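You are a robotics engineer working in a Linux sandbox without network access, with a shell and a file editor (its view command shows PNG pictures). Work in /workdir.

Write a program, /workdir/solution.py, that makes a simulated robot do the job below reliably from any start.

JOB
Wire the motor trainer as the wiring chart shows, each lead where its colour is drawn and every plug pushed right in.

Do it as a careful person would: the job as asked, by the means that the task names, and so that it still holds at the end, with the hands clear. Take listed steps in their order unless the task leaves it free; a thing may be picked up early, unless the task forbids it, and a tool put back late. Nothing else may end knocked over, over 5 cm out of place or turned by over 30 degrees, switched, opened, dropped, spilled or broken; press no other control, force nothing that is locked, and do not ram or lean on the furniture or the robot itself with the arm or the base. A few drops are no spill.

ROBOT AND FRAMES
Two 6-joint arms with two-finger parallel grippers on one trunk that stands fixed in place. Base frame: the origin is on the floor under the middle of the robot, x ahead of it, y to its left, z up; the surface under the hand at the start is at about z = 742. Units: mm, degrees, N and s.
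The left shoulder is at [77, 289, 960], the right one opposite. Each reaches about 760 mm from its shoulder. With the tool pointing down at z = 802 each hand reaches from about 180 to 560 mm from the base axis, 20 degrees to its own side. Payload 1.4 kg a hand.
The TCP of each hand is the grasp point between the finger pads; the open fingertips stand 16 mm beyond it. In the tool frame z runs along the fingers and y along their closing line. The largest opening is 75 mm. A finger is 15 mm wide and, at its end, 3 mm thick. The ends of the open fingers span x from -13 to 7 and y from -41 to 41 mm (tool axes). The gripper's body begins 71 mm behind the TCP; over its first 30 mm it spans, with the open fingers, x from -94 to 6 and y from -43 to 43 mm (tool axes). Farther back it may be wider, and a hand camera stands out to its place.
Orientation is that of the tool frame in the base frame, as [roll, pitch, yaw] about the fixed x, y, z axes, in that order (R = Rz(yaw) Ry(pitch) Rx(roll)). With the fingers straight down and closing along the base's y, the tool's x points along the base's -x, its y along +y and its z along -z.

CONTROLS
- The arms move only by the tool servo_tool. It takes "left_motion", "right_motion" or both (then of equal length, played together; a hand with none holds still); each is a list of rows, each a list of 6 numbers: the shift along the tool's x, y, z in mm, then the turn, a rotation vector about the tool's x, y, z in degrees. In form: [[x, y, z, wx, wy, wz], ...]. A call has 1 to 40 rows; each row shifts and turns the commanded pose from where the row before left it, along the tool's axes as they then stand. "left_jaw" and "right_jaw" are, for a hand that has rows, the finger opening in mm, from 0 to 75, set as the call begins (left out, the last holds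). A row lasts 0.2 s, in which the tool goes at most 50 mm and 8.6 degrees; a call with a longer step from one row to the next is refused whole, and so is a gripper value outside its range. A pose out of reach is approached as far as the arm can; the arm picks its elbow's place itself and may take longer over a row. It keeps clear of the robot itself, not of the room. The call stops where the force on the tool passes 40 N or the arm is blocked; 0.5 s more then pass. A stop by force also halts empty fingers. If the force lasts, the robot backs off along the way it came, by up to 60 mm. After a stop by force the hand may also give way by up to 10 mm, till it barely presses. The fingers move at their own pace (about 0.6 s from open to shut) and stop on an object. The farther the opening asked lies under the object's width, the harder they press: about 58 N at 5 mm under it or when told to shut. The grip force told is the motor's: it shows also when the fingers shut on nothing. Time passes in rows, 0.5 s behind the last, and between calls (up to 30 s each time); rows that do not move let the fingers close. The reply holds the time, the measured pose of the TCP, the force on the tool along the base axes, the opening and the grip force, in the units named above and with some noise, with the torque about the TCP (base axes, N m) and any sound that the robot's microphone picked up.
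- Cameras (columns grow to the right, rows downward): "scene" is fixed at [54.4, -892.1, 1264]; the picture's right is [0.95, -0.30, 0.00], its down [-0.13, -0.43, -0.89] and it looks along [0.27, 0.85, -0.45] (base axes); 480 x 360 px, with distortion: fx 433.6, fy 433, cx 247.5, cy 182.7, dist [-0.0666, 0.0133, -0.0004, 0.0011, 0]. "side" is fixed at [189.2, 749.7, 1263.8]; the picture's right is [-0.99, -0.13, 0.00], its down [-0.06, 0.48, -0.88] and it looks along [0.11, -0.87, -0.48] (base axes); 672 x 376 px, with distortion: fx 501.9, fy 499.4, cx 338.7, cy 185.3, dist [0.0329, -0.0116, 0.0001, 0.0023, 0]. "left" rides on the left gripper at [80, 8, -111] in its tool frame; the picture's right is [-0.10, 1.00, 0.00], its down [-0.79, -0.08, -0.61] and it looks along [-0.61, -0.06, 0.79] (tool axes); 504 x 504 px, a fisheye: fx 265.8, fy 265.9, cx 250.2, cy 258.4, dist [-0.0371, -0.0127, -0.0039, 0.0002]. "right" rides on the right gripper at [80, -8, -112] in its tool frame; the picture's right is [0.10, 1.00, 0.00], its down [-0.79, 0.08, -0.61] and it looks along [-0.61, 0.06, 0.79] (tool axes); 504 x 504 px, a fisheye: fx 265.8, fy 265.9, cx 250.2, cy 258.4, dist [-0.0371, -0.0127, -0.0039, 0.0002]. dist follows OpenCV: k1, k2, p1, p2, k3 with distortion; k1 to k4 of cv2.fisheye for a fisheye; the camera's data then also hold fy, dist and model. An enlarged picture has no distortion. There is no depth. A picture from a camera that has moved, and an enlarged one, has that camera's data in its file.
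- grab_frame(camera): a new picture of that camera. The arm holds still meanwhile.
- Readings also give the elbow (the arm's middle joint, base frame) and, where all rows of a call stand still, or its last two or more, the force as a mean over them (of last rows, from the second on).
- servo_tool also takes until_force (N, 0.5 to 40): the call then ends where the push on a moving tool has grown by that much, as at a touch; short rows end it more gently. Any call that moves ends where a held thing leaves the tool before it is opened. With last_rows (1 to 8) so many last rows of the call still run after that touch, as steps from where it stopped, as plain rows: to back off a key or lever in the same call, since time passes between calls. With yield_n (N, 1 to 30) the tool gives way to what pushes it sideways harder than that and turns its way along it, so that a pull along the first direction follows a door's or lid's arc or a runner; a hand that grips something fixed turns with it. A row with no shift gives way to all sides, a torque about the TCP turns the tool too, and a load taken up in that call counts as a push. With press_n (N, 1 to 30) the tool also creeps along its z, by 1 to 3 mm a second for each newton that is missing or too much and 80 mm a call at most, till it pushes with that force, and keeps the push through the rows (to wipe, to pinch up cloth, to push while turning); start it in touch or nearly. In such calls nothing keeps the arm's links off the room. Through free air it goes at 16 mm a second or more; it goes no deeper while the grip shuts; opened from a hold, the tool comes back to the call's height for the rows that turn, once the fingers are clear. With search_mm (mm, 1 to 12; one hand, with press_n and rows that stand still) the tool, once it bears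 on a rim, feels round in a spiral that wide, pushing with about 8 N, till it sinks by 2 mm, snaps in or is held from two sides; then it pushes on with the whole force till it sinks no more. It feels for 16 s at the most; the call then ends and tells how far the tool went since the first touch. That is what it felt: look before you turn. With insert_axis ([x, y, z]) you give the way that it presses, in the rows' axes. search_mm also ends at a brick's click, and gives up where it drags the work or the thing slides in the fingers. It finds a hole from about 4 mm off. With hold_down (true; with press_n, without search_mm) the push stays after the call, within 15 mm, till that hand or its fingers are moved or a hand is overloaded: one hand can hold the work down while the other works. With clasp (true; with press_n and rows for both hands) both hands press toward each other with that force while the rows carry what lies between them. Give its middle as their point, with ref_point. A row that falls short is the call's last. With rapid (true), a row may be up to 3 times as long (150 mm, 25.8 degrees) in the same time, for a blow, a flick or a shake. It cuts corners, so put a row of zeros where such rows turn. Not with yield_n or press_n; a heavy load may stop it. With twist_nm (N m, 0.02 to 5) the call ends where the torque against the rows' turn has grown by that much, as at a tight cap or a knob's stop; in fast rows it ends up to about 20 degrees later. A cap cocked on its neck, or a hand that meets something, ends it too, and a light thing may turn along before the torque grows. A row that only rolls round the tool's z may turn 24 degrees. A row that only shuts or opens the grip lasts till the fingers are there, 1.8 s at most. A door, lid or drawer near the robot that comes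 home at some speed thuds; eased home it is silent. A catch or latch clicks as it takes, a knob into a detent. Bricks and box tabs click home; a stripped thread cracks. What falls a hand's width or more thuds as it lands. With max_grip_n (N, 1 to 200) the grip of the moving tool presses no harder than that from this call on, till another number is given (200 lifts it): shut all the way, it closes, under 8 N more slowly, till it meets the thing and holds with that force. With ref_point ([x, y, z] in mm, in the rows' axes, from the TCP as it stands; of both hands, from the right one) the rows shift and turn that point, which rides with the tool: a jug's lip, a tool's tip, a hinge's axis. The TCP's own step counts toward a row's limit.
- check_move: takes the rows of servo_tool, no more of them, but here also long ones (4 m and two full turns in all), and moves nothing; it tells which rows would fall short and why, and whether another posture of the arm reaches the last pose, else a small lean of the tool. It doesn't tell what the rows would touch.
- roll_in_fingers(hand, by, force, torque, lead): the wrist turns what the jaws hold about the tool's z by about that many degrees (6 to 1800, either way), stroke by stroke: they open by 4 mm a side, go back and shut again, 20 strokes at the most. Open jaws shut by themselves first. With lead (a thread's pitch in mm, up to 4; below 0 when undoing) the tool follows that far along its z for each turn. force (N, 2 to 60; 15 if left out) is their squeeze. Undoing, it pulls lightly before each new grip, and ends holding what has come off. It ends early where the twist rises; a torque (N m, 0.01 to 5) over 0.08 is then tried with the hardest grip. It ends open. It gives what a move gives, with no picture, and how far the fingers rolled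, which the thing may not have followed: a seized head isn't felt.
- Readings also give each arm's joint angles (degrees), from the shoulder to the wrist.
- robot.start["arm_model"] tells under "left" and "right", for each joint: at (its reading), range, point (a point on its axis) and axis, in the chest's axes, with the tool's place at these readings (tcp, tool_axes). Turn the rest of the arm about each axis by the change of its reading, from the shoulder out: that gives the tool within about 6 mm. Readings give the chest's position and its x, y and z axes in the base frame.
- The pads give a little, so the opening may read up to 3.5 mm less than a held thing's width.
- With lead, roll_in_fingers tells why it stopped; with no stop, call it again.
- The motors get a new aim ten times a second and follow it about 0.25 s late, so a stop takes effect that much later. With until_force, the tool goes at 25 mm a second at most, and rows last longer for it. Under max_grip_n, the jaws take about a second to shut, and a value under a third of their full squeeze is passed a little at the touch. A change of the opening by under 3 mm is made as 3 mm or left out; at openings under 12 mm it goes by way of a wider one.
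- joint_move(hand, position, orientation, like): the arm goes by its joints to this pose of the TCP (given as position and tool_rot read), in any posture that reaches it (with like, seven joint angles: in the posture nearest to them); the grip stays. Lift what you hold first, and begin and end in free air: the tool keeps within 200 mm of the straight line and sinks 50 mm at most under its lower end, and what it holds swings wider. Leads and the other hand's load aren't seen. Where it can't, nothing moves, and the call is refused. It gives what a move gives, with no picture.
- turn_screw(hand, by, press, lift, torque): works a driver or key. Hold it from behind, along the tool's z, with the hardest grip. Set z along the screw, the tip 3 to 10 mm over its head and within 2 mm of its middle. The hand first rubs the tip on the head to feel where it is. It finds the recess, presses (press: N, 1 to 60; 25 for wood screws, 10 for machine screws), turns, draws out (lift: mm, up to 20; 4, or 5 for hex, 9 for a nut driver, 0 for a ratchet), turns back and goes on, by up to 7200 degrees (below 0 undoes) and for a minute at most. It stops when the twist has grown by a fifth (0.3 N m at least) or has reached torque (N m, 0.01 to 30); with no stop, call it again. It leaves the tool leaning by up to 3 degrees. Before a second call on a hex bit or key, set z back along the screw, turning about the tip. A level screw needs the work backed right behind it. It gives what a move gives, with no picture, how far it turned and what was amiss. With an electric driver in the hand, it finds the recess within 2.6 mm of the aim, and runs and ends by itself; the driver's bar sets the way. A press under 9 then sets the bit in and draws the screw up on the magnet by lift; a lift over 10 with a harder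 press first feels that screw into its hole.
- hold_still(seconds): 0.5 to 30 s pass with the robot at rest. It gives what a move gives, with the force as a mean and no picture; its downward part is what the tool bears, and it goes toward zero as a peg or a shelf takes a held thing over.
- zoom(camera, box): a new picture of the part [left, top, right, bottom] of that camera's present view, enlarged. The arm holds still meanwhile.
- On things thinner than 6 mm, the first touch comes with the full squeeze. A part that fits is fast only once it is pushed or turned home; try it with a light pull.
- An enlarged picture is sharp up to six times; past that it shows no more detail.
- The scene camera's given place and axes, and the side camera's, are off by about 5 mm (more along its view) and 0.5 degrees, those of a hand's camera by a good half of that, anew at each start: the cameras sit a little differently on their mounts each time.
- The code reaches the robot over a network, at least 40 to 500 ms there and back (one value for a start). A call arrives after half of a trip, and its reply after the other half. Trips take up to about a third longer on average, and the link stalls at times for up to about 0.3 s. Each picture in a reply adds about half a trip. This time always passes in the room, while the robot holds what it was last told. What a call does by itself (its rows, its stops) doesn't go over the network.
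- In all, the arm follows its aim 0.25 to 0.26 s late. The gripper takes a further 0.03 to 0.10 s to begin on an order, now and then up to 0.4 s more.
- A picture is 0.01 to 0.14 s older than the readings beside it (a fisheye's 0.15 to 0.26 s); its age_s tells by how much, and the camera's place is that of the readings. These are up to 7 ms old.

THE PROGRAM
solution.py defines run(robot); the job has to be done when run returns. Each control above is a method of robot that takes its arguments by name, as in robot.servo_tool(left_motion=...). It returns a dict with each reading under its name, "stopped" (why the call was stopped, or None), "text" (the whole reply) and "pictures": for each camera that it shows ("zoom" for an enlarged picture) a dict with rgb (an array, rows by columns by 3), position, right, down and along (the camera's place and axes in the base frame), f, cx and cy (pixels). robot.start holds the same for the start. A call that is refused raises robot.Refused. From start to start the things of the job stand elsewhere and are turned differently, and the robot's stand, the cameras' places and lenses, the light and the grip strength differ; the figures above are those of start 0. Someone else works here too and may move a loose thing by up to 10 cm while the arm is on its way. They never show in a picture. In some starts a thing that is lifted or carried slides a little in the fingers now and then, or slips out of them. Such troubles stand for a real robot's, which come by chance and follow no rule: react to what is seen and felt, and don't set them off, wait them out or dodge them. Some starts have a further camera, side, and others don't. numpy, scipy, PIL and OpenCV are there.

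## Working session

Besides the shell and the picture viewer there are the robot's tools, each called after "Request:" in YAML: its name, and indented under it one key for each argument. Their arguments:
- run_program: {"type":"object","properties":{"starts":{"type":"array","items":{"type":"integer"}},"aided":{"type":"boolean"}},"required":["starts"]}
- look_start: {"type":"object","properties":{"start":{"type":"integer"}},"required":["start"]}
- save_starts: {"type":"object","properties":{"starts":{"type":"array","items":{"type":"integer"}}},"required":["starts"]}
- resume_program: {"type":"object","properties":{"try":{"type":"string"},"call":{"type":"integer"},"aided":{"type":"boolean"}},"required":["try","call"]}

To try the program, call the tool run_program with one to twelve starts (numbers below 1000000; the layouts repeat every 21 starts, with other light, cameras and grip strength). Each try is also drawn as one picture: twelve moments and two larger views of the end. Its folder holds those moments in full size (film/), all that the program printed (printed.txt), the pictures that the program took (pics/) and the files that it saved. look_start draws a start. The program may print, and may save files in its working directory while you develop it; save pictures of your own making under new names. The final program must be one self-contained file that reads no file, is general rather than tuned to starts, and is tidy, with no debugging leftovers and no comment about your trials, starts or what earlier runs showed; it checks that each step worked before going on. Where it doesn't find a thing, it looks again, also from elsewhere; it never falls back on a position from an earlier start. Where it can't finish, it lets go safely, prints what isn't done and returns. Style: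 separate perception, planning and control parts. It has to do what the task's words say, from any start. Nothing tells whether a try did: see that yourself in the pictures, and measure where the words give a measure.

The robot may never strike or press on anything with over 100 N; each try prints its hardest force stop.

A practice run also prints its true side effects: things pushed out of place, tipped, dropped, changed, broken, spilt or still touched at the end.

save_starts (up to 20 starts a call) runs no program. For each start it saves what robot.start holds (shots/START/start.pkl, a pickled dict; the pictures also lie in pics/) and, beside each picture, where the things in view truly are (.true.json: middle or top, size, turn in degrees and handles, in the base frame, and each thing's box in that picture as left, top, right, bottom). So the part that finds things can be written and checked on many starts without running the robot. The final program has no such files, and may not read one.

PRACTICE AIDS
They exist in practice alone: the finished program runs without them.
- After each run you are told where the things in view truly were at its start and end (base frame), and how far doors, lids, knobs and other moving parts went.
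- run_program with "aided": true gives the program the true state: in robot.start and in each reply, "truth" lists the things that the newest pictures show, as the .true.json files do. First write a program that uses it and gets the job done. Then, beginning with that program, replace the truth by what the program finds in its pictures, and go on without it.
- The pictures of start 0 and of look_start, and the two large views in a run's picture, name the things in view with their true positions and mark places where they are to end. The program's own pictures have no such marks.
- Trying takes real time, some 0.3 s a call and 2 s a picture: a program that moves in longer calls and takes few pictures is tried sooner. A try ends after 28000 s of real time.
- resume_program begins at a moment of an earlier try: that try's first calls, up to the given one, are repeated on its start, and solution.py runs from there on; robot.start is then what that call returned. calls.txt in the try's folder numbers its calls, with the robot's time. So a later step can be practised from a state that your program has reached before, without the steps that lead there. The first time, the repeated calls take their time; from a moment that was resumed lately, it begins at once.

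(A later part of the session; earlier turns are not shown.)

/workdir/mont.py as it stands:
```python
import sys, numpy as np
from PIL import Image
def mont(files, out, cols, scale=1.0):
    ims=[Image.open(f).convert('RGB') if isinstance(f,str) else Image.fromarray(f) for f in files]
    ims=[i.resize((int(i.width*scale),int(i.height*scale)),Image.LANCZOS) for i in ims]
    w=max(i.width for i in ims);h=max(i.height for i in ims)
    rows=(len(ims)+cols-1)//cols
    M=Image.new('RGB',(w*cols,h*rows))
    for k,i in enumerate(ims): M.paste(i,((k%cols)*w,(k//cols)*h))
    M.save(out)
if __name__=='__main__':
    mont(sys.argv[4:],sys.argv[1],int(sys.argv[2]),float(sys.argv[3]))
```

View /workdir/v/a.png

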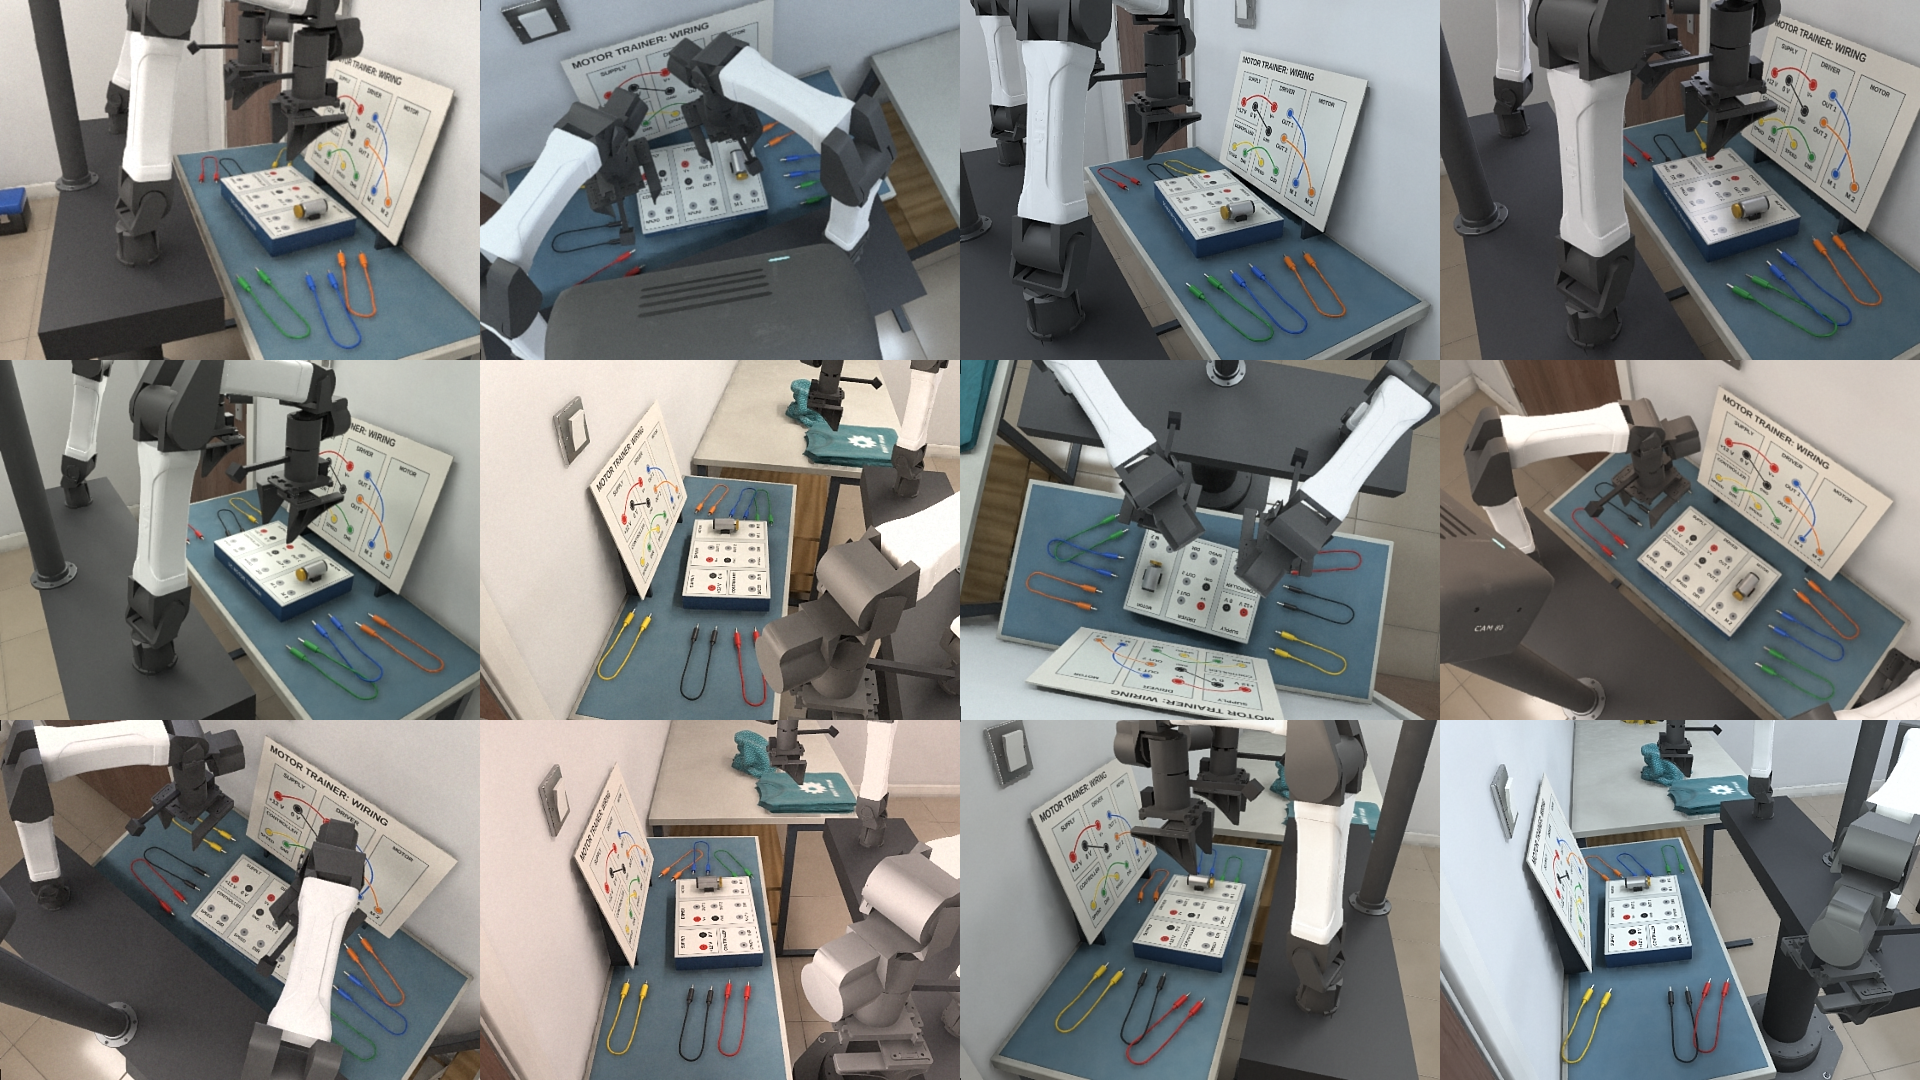

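View /workdir/v/b.png

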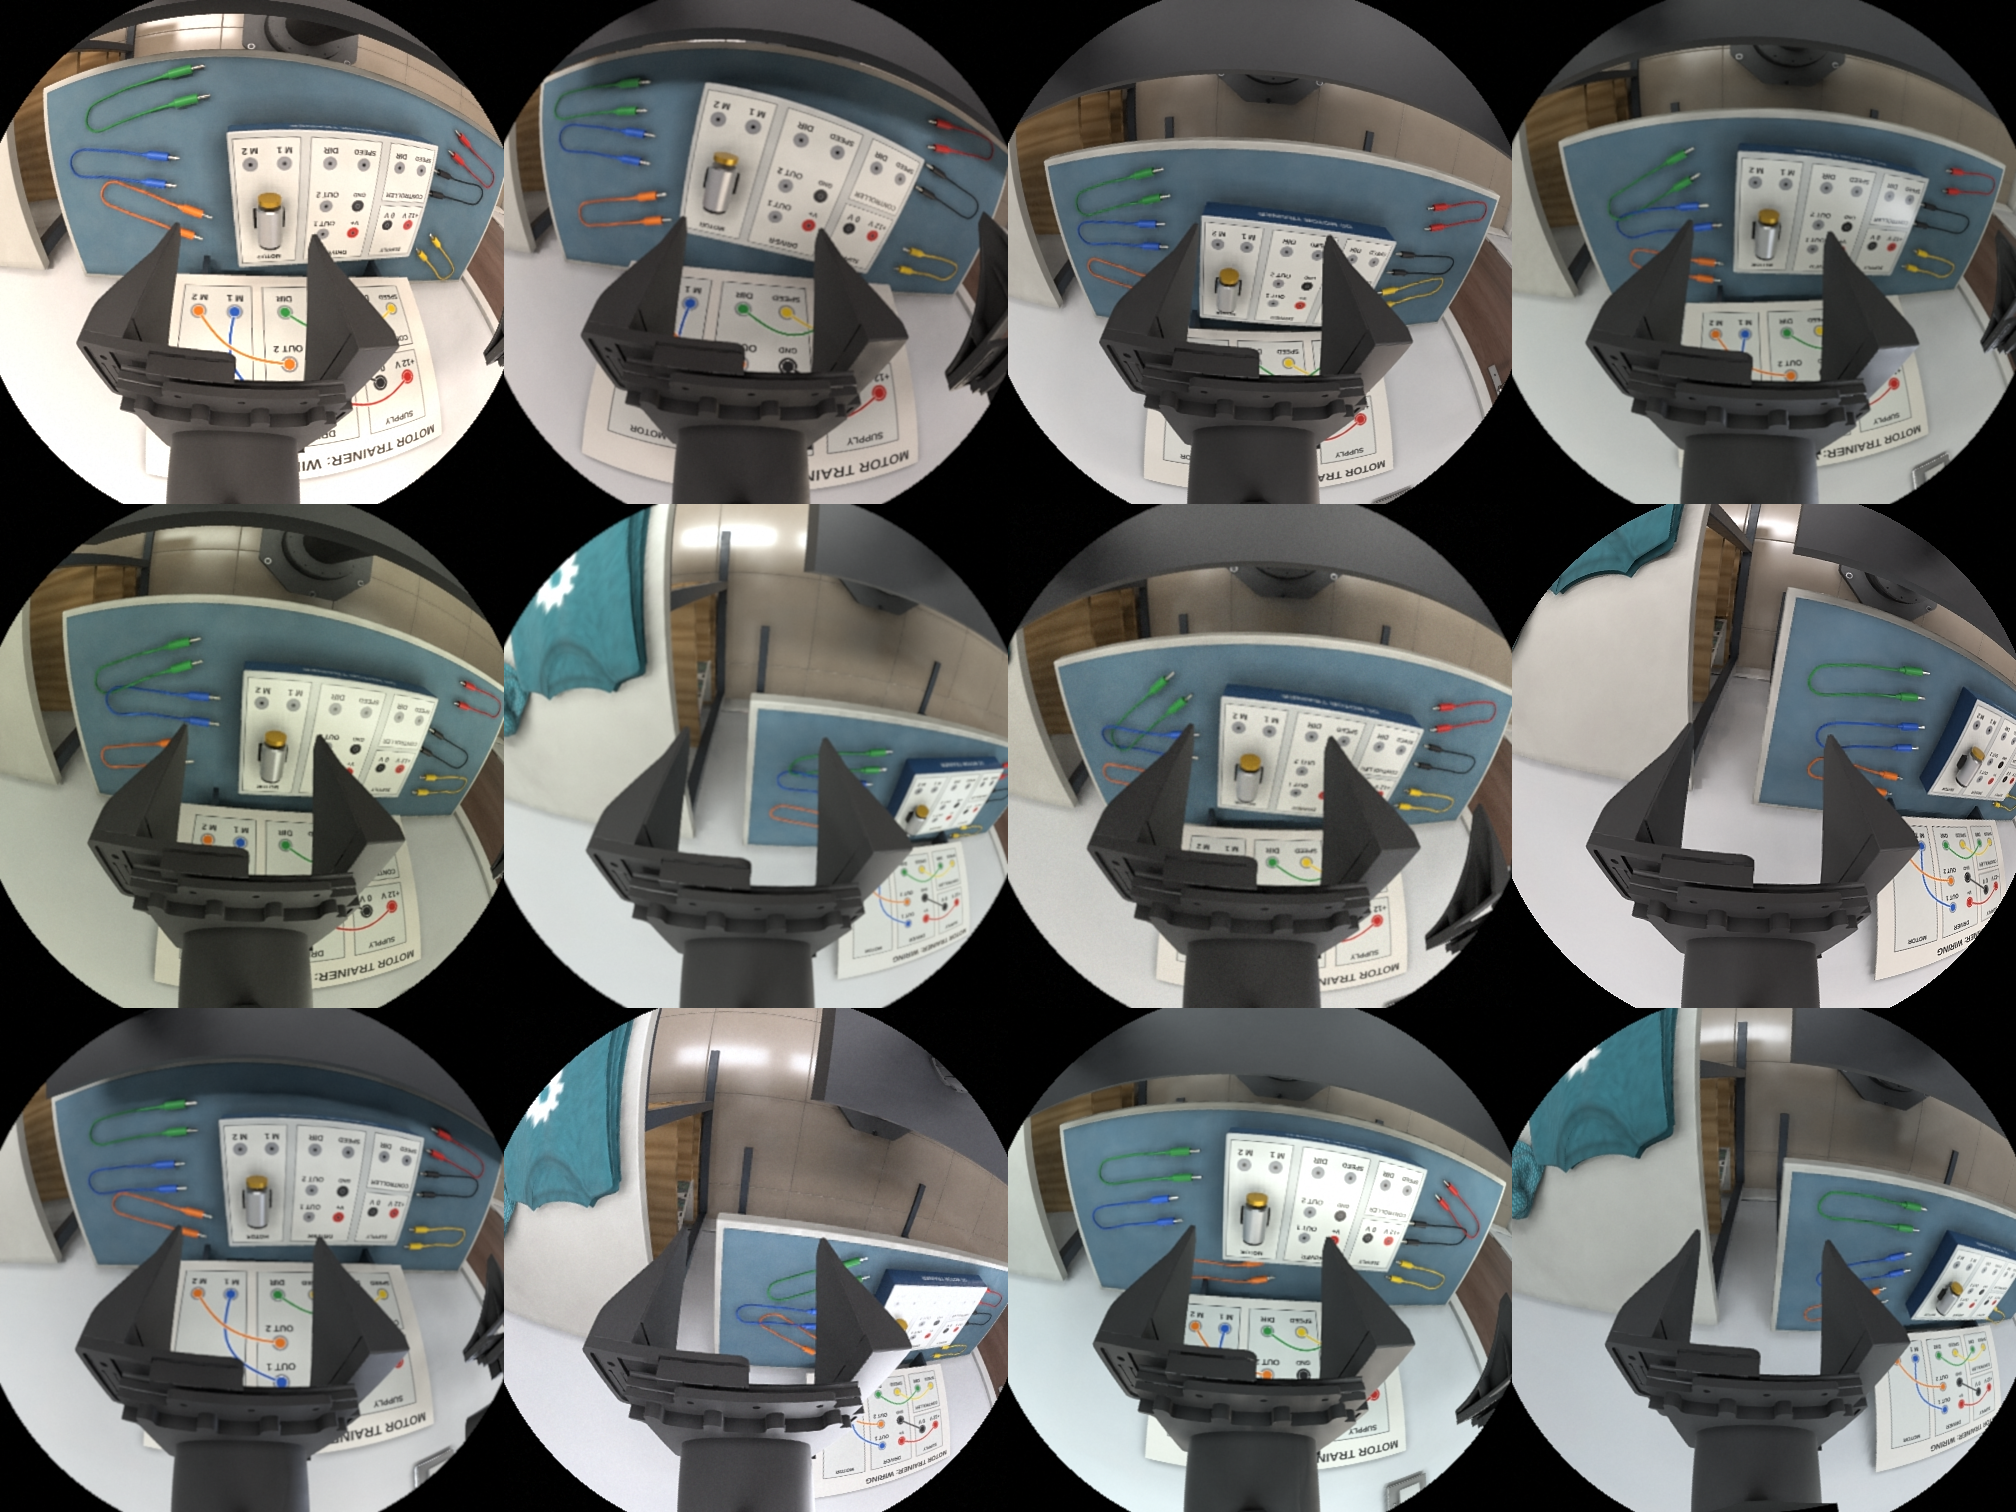

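```bash
cd /workdir; python3 -c "
import json,glob,pickle,numpy as np
names=set()
for s in range(20):
    d=pickle.load(open(f'shots/{s}/start.pkl','rb'))
    T={}
    for f in glob.glob(f'shots/{s}/pics/*.true.json'):
        for t in json.load(open(f))['things']:
            names.add(t['name'])
            T[(t['name'],tuple(t['centre']) if 'centre' in t else str(t))]=t
    print(s,d['left_position'],d['right_position'],d['chest position'],list(d['pictures']), d['pictures']['left']['f'],d['pictures']['right']['f'],d['pictures']['left']['rgb'].shape)
    print('   ',[(k[0][:3],*[int(x) for x in k[1]]) for k in sorted(T) if 'plug' in k[0]])
print(names)
"
```

```text
0 [319.3, 97.2, 979.5] [332.6, -211.3, 978.9] [0.0, 0.1, 959.9] ['scene', 'right', 'left', 'side'] 265.8 265.8 (504, 504, 3)
    [('bla', 329, 126, 748), ('bla', 371, 125, 748), ('blu', 352, -319, 748), ('blu', 393, -326, 748), ('gre', 234, -287, 748), ('gre', 275, -278, 748), ('red', 250, 156, 748), ('red', 290, 151, 748), ('yel', 467, 177, 748), ('yel', 503, 155, 748)]
1 [265.6, 60.5, 979.4] [301.7, -141.5, 978.9] [-0.2, 0.1, 959.9] ['scene', 'right', 'left', 'side'] 265.8 265.8 (504, 504, 3)
    [('bla', 274, 138, 748), ('bla', 315, 130, 748), ('blu', 287, -310, 748), ('blu', 328, -318, 748), ('gre', 210, -321, 748), ('gre', 252, -324, 748), ('red', 195, 123, 748), ('red', 236, 131, 748), ('yel', 430, 157, 748), ('yel', 471, 153, 748)]
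2 [243.6, 484.3, 978.5] [267.6, -54.6, 978.9] [0.1, -0.1, 960.0] ['scene', 'right', 'left', 'side'] 265.8 265.8 (504, 504, 3)
    [('bla', 418, 228, 748), ('bla', 460, 227, 748), ('blu', 381, -216, 748), ('blu', 423, -216, 748), ('gre', 296, -210, 748), ('gre', 337, -203, 748), ('red', 314, 264, 748), ('red', 354, 274, 748), ('yel', 509, 221, 748), ('yel', 550, 231, 748)]
3 [301.9, 144.5, 978.9] [295.8, -153.3, 1005.8] [-0.0, 0.0, 960.1] ['scene', 'right', 'left', 'side'] 265.8 265.8 (504, 504, 3)
    [('bla', 388, 177, 748), ('bla', 430, 172, 748), ('blu', 400, -241, 748), ('blu', 438, -223, 748), ('gre', 316, -252, 748), ('gre', 359, -247, 748), ('red', 308, 222, 748), ('red', 350, 226, 748), ('yel', 499, 203, 748), ('yel', 539, 191, 748)]
4 [316.0, 104.7, 979.3] [327.5, -220.0, 979.0] [-0.1, 0.1, 960.0] ['scene', 'right', 'left', 'side'] 265.8 265.8 (504, 504, 3)
    [('bla', 405, 128, 748), ('bla', 446, 118, 748), ('blu', 400, -286, 748), ('blu', 441, -285, 748), ('gre', 321, -316, 748), ('gre', 355, -312, 748), ('red', 293, 164, 748), ('red', 335, 165, 748), ('yel', 507, 167, 748), ('yel', 549, 169, 748)]
5 [263.1, 463.7, 978.0] [263.0, -464.4, 977.5] [-0.0, 0.0, 959.9] ['scene', 'right', 'left', 'side'] 265.8 265.8 (504, 504, 3)
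    [('bla', 507, 186, 748), ('bla', 549, 186, 748), ('blu', 497, -266, 748), ('blu', 539, -268, 748), ('gre', 422, -255, 748), ('gre', 462, -252, 748), ('red', 416, 174, 748), ('red', 456, 184, 748), ('yel', 665, 174, 748), ('yel', 706, 169, 748)]
6 [302.2, 140.5, 1003.4] [266.5, -60.0, 978.9] [-0.2, -0.0, 960.0] ['scene', 'right', 'left', 'side'] 265.8 265.8 (504, 504, 3)
    [('bla', 408, 243, 748), ('bla', 450, 237, 748), ('blu', 404, -188, 748), ('blu', 447, -194, 748), ('gre', 317, -211, 748), ('gre', 350, -186, 748), ('red', 326, 234, 748), ('red', 367, 243, 748), ('yel', 517, 242, 748), ('yel', 558, 234, 748)]
7 [293.3, 161.0, 979.1] [285.8, -432.6, 977.3] [0.0, -0.1, 960.1] ['scene', 'right', 'left', 'side'] 265.8 265.8 (504, 504, 3)
    [('bla', 344, 260, 748), ('bla', 386, 262, 748), ('blu', 361, -199, 748), ('blu', 402, -191, 748), ('gre', 272, -232, 748), ('gre', 313, -223, 748), ('red', 235, 244, 748), ('red', 277, 243, 748), ('yel', 468, 235, 748), ('yel', 509, 228, 748)]
8 [308.7, 125.3, 979.2] [273.1, -191.5, 1018.2] [-0.1, -0.0, 960.1] ['scene', 'right', 'left', 'side'] 265.8 265.8 (504, 504, 3)
    [('bla', 299, 129, 748), ('bla', 341, 135, 748), ('blu', 319, -311, 748), ('blu', 361, -311, 748), ('gre', 226, -288, 748), ('gre', 268, -288, 748), ('red', 217, 132, 748), ('red', 259, 128, 748), ('yel', 419, 147, 748), ('yel', 460, 151, 748)]
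9 [274.6, 444.7, 1027.9] [249.5, -481.9, 978.2] [0.1, 0.2, 960.2] ['scene', 'right', 'left', 'side'] 265.8 265.8 (504, 504, 3)
    [('bla', 508, 140, 748), ('bla', 550, 135, 748), ('blu', 518, -328, 748), ('blu', 561, -329, 748), ('gre', 397, -303, 748), ('gre', 435, -284, 748), ('red', 427, 129, 748), ('red', 468, 123, 748), ('yel', 653, 122, 748), ('yel', 695, 118, 748)]
10 [279.3, 183.3, 1033.6] [260.3, -79.7, 1008.9] [-0.0, 0.1, 960.1] ['scene', 'right', 'left', 'side'] 265.8 265.8 (504, 504, 3)
    [('bla', 358, 225, 748), ('bla', 399, 225, 748), ('blu', 358, -224, 748), ('blu', 399, -219, 748), ('gre', 278, -187, 748), ('gre', 320, -185, 748), ('red', 270, 272, 748), ('red', 303, 263, 748), ('yel', 453, 234, 748), ('yel', 494, 227, 748)]
11 [244.3, 482.3, 979.7] [279.6, -442.8, 977.6] [0.0, 0.2, 960.0] ['scene', 'right', 'left', 'side'] 265.8 265.8 (504, 504, 3)
    [('bla', 428, 269, 748), ('bla', 465, 262, 748), ('blu', 445, -211, 748), ('blu', 485, -197, 748), ('gre', 344, -217, 748), ('gre', 386, -218, 748), ('red', 342, 264, 748), ('red', 383, 256, 748), ('yel', 601, 237, 748), ('yel', 638, 218, 748)]
12 [290.9, 163.2, 1002.4] [300.5, -144.7, 979.0] [0.1, -0.1, 960.0] ['scene', 'right', 'left', 'side'] 265.8 265.8 (504, 504, 3)
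    [('bla', 295, 219, 748), ('bla', 330, 197, 748), ('blu', 308, -271, 748), ('blu', 343, -255, 748), ('gre', 206, -239, 748), ('gre', 247, -251, 748), ('red', 176, 171, 748), ('red', 218, 171, 748), ('yel', 398, 223, 748), ('yel', 436, 206, 748)]
13 [312.1, 119.1, 979.1] [266.0, -459.0, 977.3] [-0.1, -0.0, 960.1] ['scene', 'right', 'left', 'side'] 265.8 265.8 (504, 504, 3)
    [('bla', 376, 214, 748), ('bla', 417, 203, 748), ('blu', 399, -247, 748), ('blu', 438, -251, 748), ('gre', 295, -229, 748), ('gre', 337, -221, 748), ('red', 290, 202, 748), ('red', 331, 193, 748), ('yel', 553, 172, 748), ('yel', 592, 187, 748)]
14 [286.9, 272.3, 978.8] [270.6, -35.9, 978.6] [0.1, 0.1, 959.9] ['scene', 'right', 'left', 'side'] 265.8 265.8 (504, 504, 3)
    [('bla', 352, 273, 748), ('bla', 394, 273, 748), ('blu', 359, -142, 748), ('blu', 401, -143, 748), ('gre', 259, -178, 748), ('gre', 301, -171, 748), ('red', 278, 305, 748), ('red', 320, 301, 748), ('yel', 442, 327, 748), ('yel', 484, 320, 748)]
15 [293.4, 158.6, 979.4] [308.6, -124.8, 978.6] [-0.1, 0.1, 959.9] ['scene', 'right', 'left', 'side'] 265.8 265.8 (504, 504, 3)
    [('bla', 361, 221, 748), ('bla', 402, 211, 748), ('blu', 326, -264, 748), ('blu', 368, -270, 748), ('gre', 228, -242, 748), ('gre', 270, -243, 748), ('red', 270, 185, 748), ('red', 312, 187, 748), ('yel', 450, 214, 748), ('yel', 492, 222, 748)]
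16 [258.7, 466.5, 978.1] [258.0, -86.0, 1027.7] [0.2, -0.1, 960.0] ['scene', 'right', 'left', 'side'] 265.8 265.8 (504, 504, 3)
    [('bla', 407, 213, 748), ('bla', 448, 204, 748), ('blu', 380, -270, 748), ('blu', 422, -272, 748), ('gre', 290, -253, 748), ('gre', 332, -254, 748), ('red', 321, 199, 748), ('red', 361, 212, 748), ('yel', 502, 196, 748), ('yel', 543, 189, 748)]
17 [296.3, 154.3, 979.8] [285.3, -434.3, 978.7] [0.0, 0.1, 960.1] ['scene', 'right', 'left', 'side'] 265.8 265.8 (504, 504, 3)
    [('bla', 382, 260, 748), ('bla', 424, 263, 748), ('blu', 405, -198, 748), ('blu', 447, -200, 748), ('gre', 319, -190, 748), ('gre', 359, -203, 748), ('red', 297, 246, 748), ('red', 338, 244, 748), ('yel', 507, 249, 748), ('yel', 547, 258, 748)]
18 [297.9, 152.3, 979.0] [266.3, -62.7, 978.7] [-0.2, 0.0, 960.0] ['scene', 'right', 'left', 'side'] 265.8 265.8 (504, 504, 3)
    [('bla', 340, 169, 748), ('bla', 380, 154, 748), ('blu', 456, -217, 748), ('blu', 492, -215, 748), ('gre', 361, -205, 748), ('gre', 402, -195, 748), ('red', 356, 265, 748), ('red', 396, 254, 748), ('yel', 607, 218, 748), ('yel', 645, 235, 748)]
19 [254.7, 94.9, 1001.1] [324.3, -221.8, 979.0] [0.1, 0.2, 959.9] ['scene', 'right', 'left', 'side'] 265.8 265.8 (504, 504, 3)
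    [('bla', 301, 171, 748), ('bla', 341, 158, 748), ('blu', 312, -297, 748), ('blu', 353, -302, 748), ('gre', 224, -312, 748), ('gre', 266, -311, 748), ('red', 187, 154, 748), ('red', 228, 156, 748), ('yel', 399, 155, 748), ('yel', 441, 157, 748)]
{'black patch lead', 'orange patch lead', 'black plug', 'green plug', 'blue plug', 'blue patch lead', 'yellow plug', 'red patch lead', 'red plug', 'green patch lead', 'yellow patch lead'}
```

Request:
look_start:
  start: 20

```text
clock: 0.0
left_position: [277.7, 438.7, 998.5]
left_tool_rot: [179.2, 0.1, -179.8]
left_force: [-0.4, -0.2, -0.3]
left_moment: [0.0, -0.01, 0.01]
left_finger_gap: 75.0
left_finger_force: 0.1
left_joint angles: [-27.6, 4.9, 0.0, 95.3, 79.4, 90.7, -27.4]
left_elbow: [98.0, 320.1, 1223.0]
right_position: [296.8, -153.1, 1026.2]
right_tool_rot: [179.7, 0.0, 180.0]
right_force: [-0.3, 0.1, 0.3]
right_moment: [0.01, 0.01, 0.01]
right_finger_gap: 75.0
right_finger_force: 0.0
right_joint angles: [27.5, 10.5, 0.0, 82.5, 86.8, 89.7, 27.4]
right_elbow: [121.2, -268.1, 1220.1]
chest position: [-0.1, 0.0, 959.9]
chest axes: [[1.0, 0.0, 0.0], [0.0, 1.0, 0.0], [0.0, 0.0, 1.0]]
pictures: runs/002_start20/pics/000_scene.png, runs/002_start20/pics/000_right.png, runs/002_start20/pics/000_left.png, runs/002_start20/pics/000_side.png
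```

View /workdir/runs/002_start20/pics/000_scene.png

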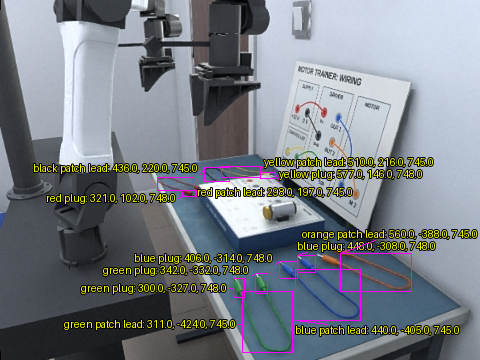

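```bash
cd /workdir; python3 mont.py v/a.png 4 0.75 shots/{0,1,2,3,4,5,6,7,8,9,10,11,12,13,14,15,16,17,18,19}/pics/000_side.png; python3 mont.py v/b.png 4 1 shots/{12,13,14,15,16,17,18,19}/pics/000_scene.png
```

```text
(no output)
```

View /workdir/v/a.png

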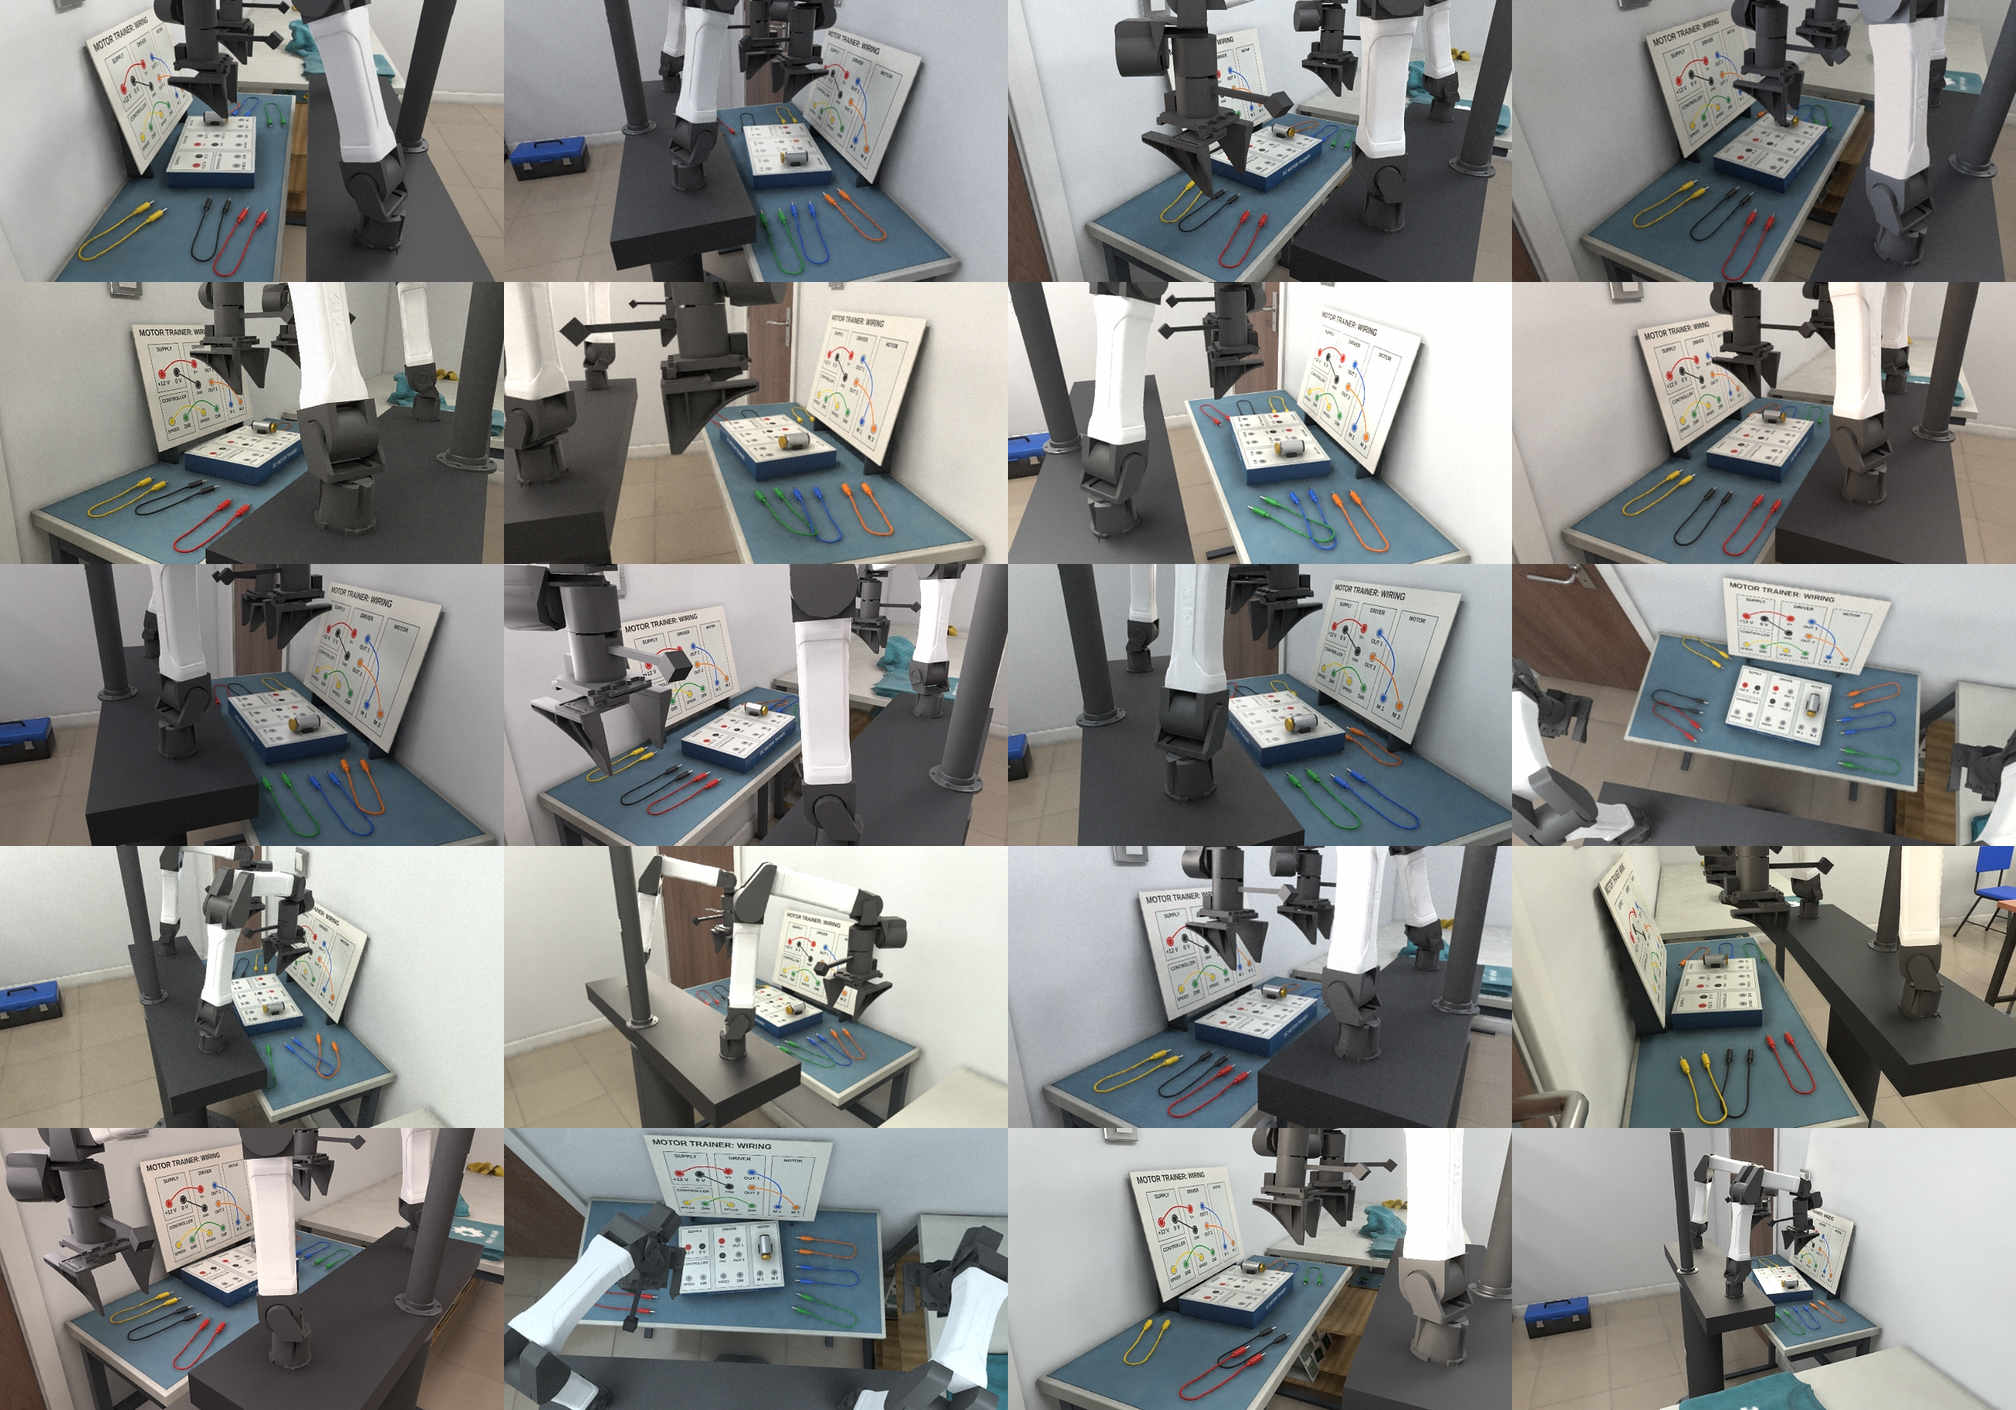

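```bash
cd /workdir; cat > solution.py <<'E'
import time, os, numpy as np, sys
def run(robot):
    print(os.getcwd(), os.listdir('.'), os.path.exists('/workdir/mont.py'), sys.version, os.cpu_count())
    def z(c,box):
        t=time.time(); r=robot.zoom(camera=c,box=box); p=r['pictures']['zoom']
        print(c,box,time.time()-t,{k:(v if k!='rgb' else v.shape) for k,v in p.items()}, r['text'][:200], list(r))
    z('right',[140,80,224,164])
    z('right',[220,110,380,270])
    z('right',[200,100,460,280])
    z('side',[170,250,240,310])
    t=time.time()
    r=robot.servo_tool(right_motion=[[0,0,0,0,0,0]]*3,right_jaw=12)
    print(time.time()-t, r['text'], list(r['pictures']), list(r))
    z('right',[200,190,284,274])
    z('right',[160,170,330,340])
    t=time.time()
    r=robot.check_move(right_motion=[[0,0,100,0,0,0],[-300,0,0,0,0,0]])
    print(time.time()-t, r)
    t=time.time()
    r=robot.hold_still(seconds=0.5)
    print(time.time()-t, r['text'])
    t=time.time()
    r=robot.grab_frame(camera='left')
    print(time.time()-t, r['text'])
E
```

```text
(no output)
```

Request:
run_program:
  starts: [0]

```text
start 0: the program ran to its end; ended at 6 s after 10 calls; force stops 0; side effects: none; picture: runs/003_start0/film.png
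truly, at the start (base frame, mm): red patch lead middle [292.0, 246.0, 745.0]; red plug middle [250.0, 156.0, 748.0], turned 162.0 degrees; red plug middle [290.0, 151.0, 748.0], turned 164.0 degrees; black patch lead middle [350.0, 220.0, 745.0]; black plug middle [329.0, 126.0, 748.0], turned -4.0 degrees; black plug middle [371.0, 125.0, 748.0], turned 2.0 degrees; yellow patch lead middle [534.0, 247.0, 745.0]; yellow plug middle [467.0, 177.0, 748.0], turned -29.0 degrees; yellow plug middle [503.0, 155.0, 748.0], turned -29.0 degrees; green patch lead middle [274.0, -375.0, 745.0]; green plug middle [234.0, -287.0, 748.0], turned -169.0 degrees; green plug middle [275.0, -278.0, 748.0], turned 13.0 degrees; blue patch lead middle [358.0, -416.0, 745.0]; blue plug middle [352.0, -319.0, 748.0], turned -9.0 degrees; blue plug middle [393.0, -326.0, 748.0], turned 170.0 degrees; orange patch lead middle [425.0, -369.0, 745.0]
truly, at the end (base frame, mm): red patch lead middle [292.0, 246.0, 745.0]; red plug middle [250.0, 156.0, 748.0], turned 162.0 degrees; red plug middle [290.0, 151.0, 748.0], turned 164.0 degrees; black patch lead middle [350.0, 220.0, 745.0]; black plug middle [329.0, 126.0, 748.0], turned -4.0 degrees; black plug middle [371.0, 125.0, 748.0], turned 2.0 degrees; yellow patch lead middle [534.0, 247.0, 745.0]; yellow plug middle [467.0, 177.0, 748.0], turned -29.0 degrees; yellow plug middle [503.0, 155.0, 748.0], turned -29.0 degrees; green patch lead middle [274.0, -375.0, 745.0]; green plug middle [234.0, -287.0, 748.0], turned -169.0 degrees; green plug middle [275.0, -278.0, 748.0], turned 13.0 degrees; blue patch lead middle [358.0, -416.0, 745.0]; blue plug middle [352.0, -319.0, 748.0], turned -9.0 degrees; blue plug middle [393.0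, -326.0, 748.0], turned 170.0 degrees; orange patch lead middle [425.0, -369.0, 745.0]
['stopped', 'text', 'clock', 'left_position', 'left_tool_rot', 'left_force', 'left_mean force', 'left_moment', 'left_finger_gap', 'left_finger_force', 'left_joint angles', 'left_elbow', 'right_position', 'right_tool_rot', 'right_force', 'right_mean force', 'right_moment', 'right_finger_gap', 'right_finger_force', 'right_joint angles', 'right_elbow', "right joints allow a turn about the tool's z of", 'chest position', 'chest axes', 'pictures']
right [200, 190, 284, 274] 0.5407676696777344 {'position': array([ 253. , -219.2, 1090.4]), 'right': array([-0.0972,  0.9953,  0.0039]), 'down': array([0.788 , 0.0746, 0.6111]), 'along': array([ 0.6079,  0.0625, -0.7915]), 'f': 1537.3, 'cx': 301.7, 'cy': 411.9, 'age_s': 0.225, 'rgb': (504, 504, 3)} 5.78 times; it has an f, cx and cy of its own ['stopped', 'text', '5.78 times; it has an f, cx and cy of its own', 'pictures']
right [160, 170, 330, 340] 0.5554499626159668 {'position': array([ 253. , -219.2, 1090.4]), 'right': array([-0.0972,  0.9953,  0.0039]), 'down': array([0.788 , 0.0746, 0.6111]), 'along': array([ 0.6079,  0.0625, -0.7915]), 'f': 722.6, 'cx': 268.6, 'cy': 262.8, 'age_s': 0.228, 'rgb': (504, 504, 3)} 2.72 times; it has an f, cx and cy of its own ['stopped', 'text', '2.72 times; it has an f, cx and cy of its own', 'pictures']
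0.19876813888549805 {'stopped': None, 'text': 'right hand would fall short: row 2 (row 2: joint 4 at its end (1 is at the shoulder); short by 115.0 mm and 0.0 degrees; no clear posture reaches the last pose from here)', 'right hand would fall short': 'row 2 (row 2: joint 4 at its end (1 is at the shoulder); short by 115.0 mm and 0.0 degrees; no clear posture reaches the last pose from here)', 'pictures': {}}
0.5290112495422363 clock: 5.2
left_position: [319.4, 97.2, 979.5]
left_tool_rot: [-179.7, 0.1, 179.8]
left_force: [0.4, 0.6, -0.5]
left_mean force: [-0.12, -0.11, 0.16]
left_moment: [0.03, 0.03, 0.0]
left_finger_gap: 75.0
left_finger_force: 0.0
left_joint angles: [33.7, 20.4, 0.0, 80.6, 78.7, 89.8, 33.5]
left_elbow: [153.0, 238.1, 1208.1]
right_position: [332.6, -211.4, 978.9]
right_tool_rot: [179.7, -0.1, -180.0]
right_force: [0.4, 0.3, 0.0]
right_mean force: [0.12, 0.12, 0.08]
right_moment: [-0.05, -0.02, 0.02]
right_finger_gap: 12.3
right_finger_force: 0.0
right_joint angles: [15.5, 12.4, 0.0, 91.1, 76.5, 89.7, 15.5]
right_elbow: [134.0, -279.0, 1218.0]
chest position: [0.0, 0.1, 959.9]
chest axes: [[1.0, 0.0, 0.0], [0.0, 1.0, 0.0], [0.0, 0.0, 1.0]]
0.6744980812072754 taken
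```

```bash
cd /workdir; ls -R runs/003_start0 | head -60; head -c 4500 runs/003_start0/printed.txt; cat runs/003_start0/calls.txt
```

```text
runs/003_start0:
calls.txt
film
film.png
pics
printed.txt
solution.py

runs/003_start0/film:
00_0s.png
01_0s.png
02_0s.png
03_5s.png
04_5s.png
05_5s.png
06_5s.png
07_5s.png
08_5s.png
09_6s.png
10_6s.png
11_6s.png

runs/003_start0/pics:
000_left.json
000_left.png
000_right.json
000_right.png
000_scene.json
000_scene.png
000_side.json
000_side.png
001_zoom.json
001_zoom.png
002_zoom.json
002_zoom.png
003_zoom.json
003_zoom.png
004_zoom.json
004_zoom.png
006_zoom.json
006_zoom.png
007_zoom.json
007_zoom.png
011_left.json
011_left.png
/workdir/runs/003_start0 ['.link', 'solution.py', 'printed.txt', 'pics'] True 3.13.15 (main, Aug  5 2026, 12:25:43) [GCC 15.3.0] 2
right [140, 80, 224, 164] 0.5060126781463623 {'position': array([ 253. , -219.2, 1090.4]), 'right': array([-0.0977,  0.9953,  0.0039]), 'down': array([0.788 , 0.0749, 0.6111]), 'along': array([ 0.6079,  0.0627, -0.7915]), 'f': 956.6, 'cx': 567.9, 'cy': 861.8, 'age_s': 0.222, 'rgb': (504, 504, 3)} 3.60 times; it has an f, cx and cy of its own ['stopped', 'text', '3.60 times; it has an f, cx and cy of its own', 'pictures']
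right [220, 110, 380, 270] 0.5075600147247314 {'position': array([ 253. , -219.2, 1090.4]), 'right': array([-0.0977,  0.9953,  0.0039]), 'down': array([0.788 , 0.0749, 0.6111]), 'along': array([ 0.6079,  0.0627, -0.7915]), 'f': 657.9, 'cx': 87.8, 'cy': 472.2, 'age_s': 0.218, 'rgb': (504, 504, 3)} 2.48 times; it has an f, cx and cy of its own ['stopped', 'text', '2.48 times; it has an f, cx and cy of its own', 'pictures']
right [200, 100, 460, 280] 0.524799108505249 {'position': array([ 253. , -219.2, 1090.4]), 'right': array([-0.0977,  0.9953,  0.0039]), 'down': array([0.788 , 0.0749, 0.6111]), 'along': array([ 0.6079,  0.0627, -0.7915]), 'f': 309.5, 'cx': 68.9, 'cy': 398.9, 'age_s': 0.224, 'rgb': (504, 504, 3)} 1.16 times; it has an f, cx and cy of its own ['stopped', 'text', '1.16 times; it has an f, cx and cy of its own', 'pictures']
side [170, 250, 240, 310] 0.5210535526275635 {'position': array([ 189.2,  749.7, 1263.8]), 'right': array([-0.9917, -0.1287,  0.    ]), 'down': array([-0.0623,  0.48  , -0.875 ]), 'along': array([ 0.1126, -0.8678, -0.4841]), 'f': 3150.7, 'cx': 1174.0, 'cy': -407.5, 'age_s': 0.097, 'rgb': (378, 672, 3)} 6.28 times; it has an f, cx and cy of its own ['stopped', 'text', '6.28 times; it has an f, cx and cy of its own', 'pictures']
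0.83551025390625 clock: 3.0
left_position: [319.4, 97.2, 979.5]
left_tool_rot: [-179.7, 0.1, 179.8]
left_force: [0.5, 0.6, -0.7]
left_mean force: [-0.03, 0.0, -0.02]
left_moment: [0.0, 0.02, -0.03]
left_finger_gap: 75.0
left_finger_force: 0.0
left_joint angles: [33.7, 20.4, 0.0, 80.6, 78.7, 89.8, 33.5]
left_elbow: [153.0, 238.1, 1208.1]
right_position: [332.6, -211.4, 978.9]
right_tool_rot: [179.7, -0.1, -180.0]
right_force: [-0.1, -0.6, 0.5]
right_mean force: [0.06, -0.09, 0.04]
right_moment: [0.02, -0.01, -0.01]
right_finger_gap: 12.3
right_finger_force: 0.2
right_joint angles: [15.5, 12.4, 0.0, 91.1, 76.5, 89.7, 15.5]
right_elbow: [134.0, -279.0, 1218.0]
right joints allow a turn about the tool's z of: [100.0, -140.0]
chest position: [0.0, 0.1, 959.9]
chest axes: [[1.0, 0.0, 0.0], [0.0, 1.0, 0.0], [0.0, 0.0, 1.0]] [] ['stopped', 'text', 'clock', 'left_position', 'left_tool_rot', 'left_force', 'left_mean force', 'left_moment', 'left_finger_gap', 'left_finger_force', 'left_joint angles', 'left_elbow', 'right_position', 'right_tool_rot', 'right_force', 'right_mean force', 'right_moment', 'right_finger_gap', 'right_finger_force', 'right_joint angles', 'right_elbow', "right joints allow a turn about the tool's z of", 'chest position', 'chest axes', 'pictures']
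right [200, 190, 284, 274] 0.5407676696777344 {'position': array([ 253. , -219.2, 1090.4]), 'right': array([-0.0972,  0.9953,  0.0039]), 'down': array([0.788 , 0.0746, 0.6111]), 'along': array([ 0.6079,  0.0625, -0.7915]), 'f': 1537.3, 'cx': 301.7, 'cy': 411.9, 'age_s': 0.225, 'rgb': (504, 504, 3)} 5.78 times; it has an f, cx and cy of its own ['stopped', 'text', '5.78 times; it has an f, cx and cy of its own', 'pictures']
right [160, 170, 330, 340] 0.5554499626159668 {'position': array([ 253. , -219.2, 1090.4]), 'right': array([-0.0972,  0.9953,  0.0039]), 'down': array([0.788 , 0.0746, 0.6111]), 'along': array([ 0.6079,  0.0625, -0.7915]), 'f': 722.6, 'cx': 268.6, 'cy': 262.8, 'age_s': 0.228, 'rgb': (504, 504, 3)} 2.72 times; it has an f, cx and cy of its own ['stopped', 'text', '2.72 times; it has an f, cx and cy of its own', 'pictures']
0.19876813888549805 {'stopped': None, 'text': 'right hand would fall short: row 2 (row 2: joint 4 at its end (1 is at the shoulder); short by 115.0 mm and 0.0 degrees; no clear posture reaches the last pose from here)', 'right hand would fall short': 'row 2 (row 2: joint 4 at its end (1 is at the shoulder); short by 115.0 mm and 0.0 degrees; no clear posture reaches the last pose from here)', 'pictures': {}}
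0.5290112495422363 clock: 5.2
left_position: [319.4, 97.2, 979.5]
left_tool_rot: [-179.7, 0.1, 179.8]
left_force: [0.4, 1 0.2 s zoom
2 0.5 s zoom
3 0.8 s zoom
4 1.2 s zoom
5 3.0 s servo_tool
6 3.3 s zoom
7 3.6 s zoom
8 4.0 s check_move
9 5.2 s hold_still
10 5.4 s grab_frame
```

```bash
cd /workdir; python3 mont.py v/a.png 3 1 runs/003_start0/pics/00{1,2,3,4,6,7}_zoom.png
```

```text
(no output)
```

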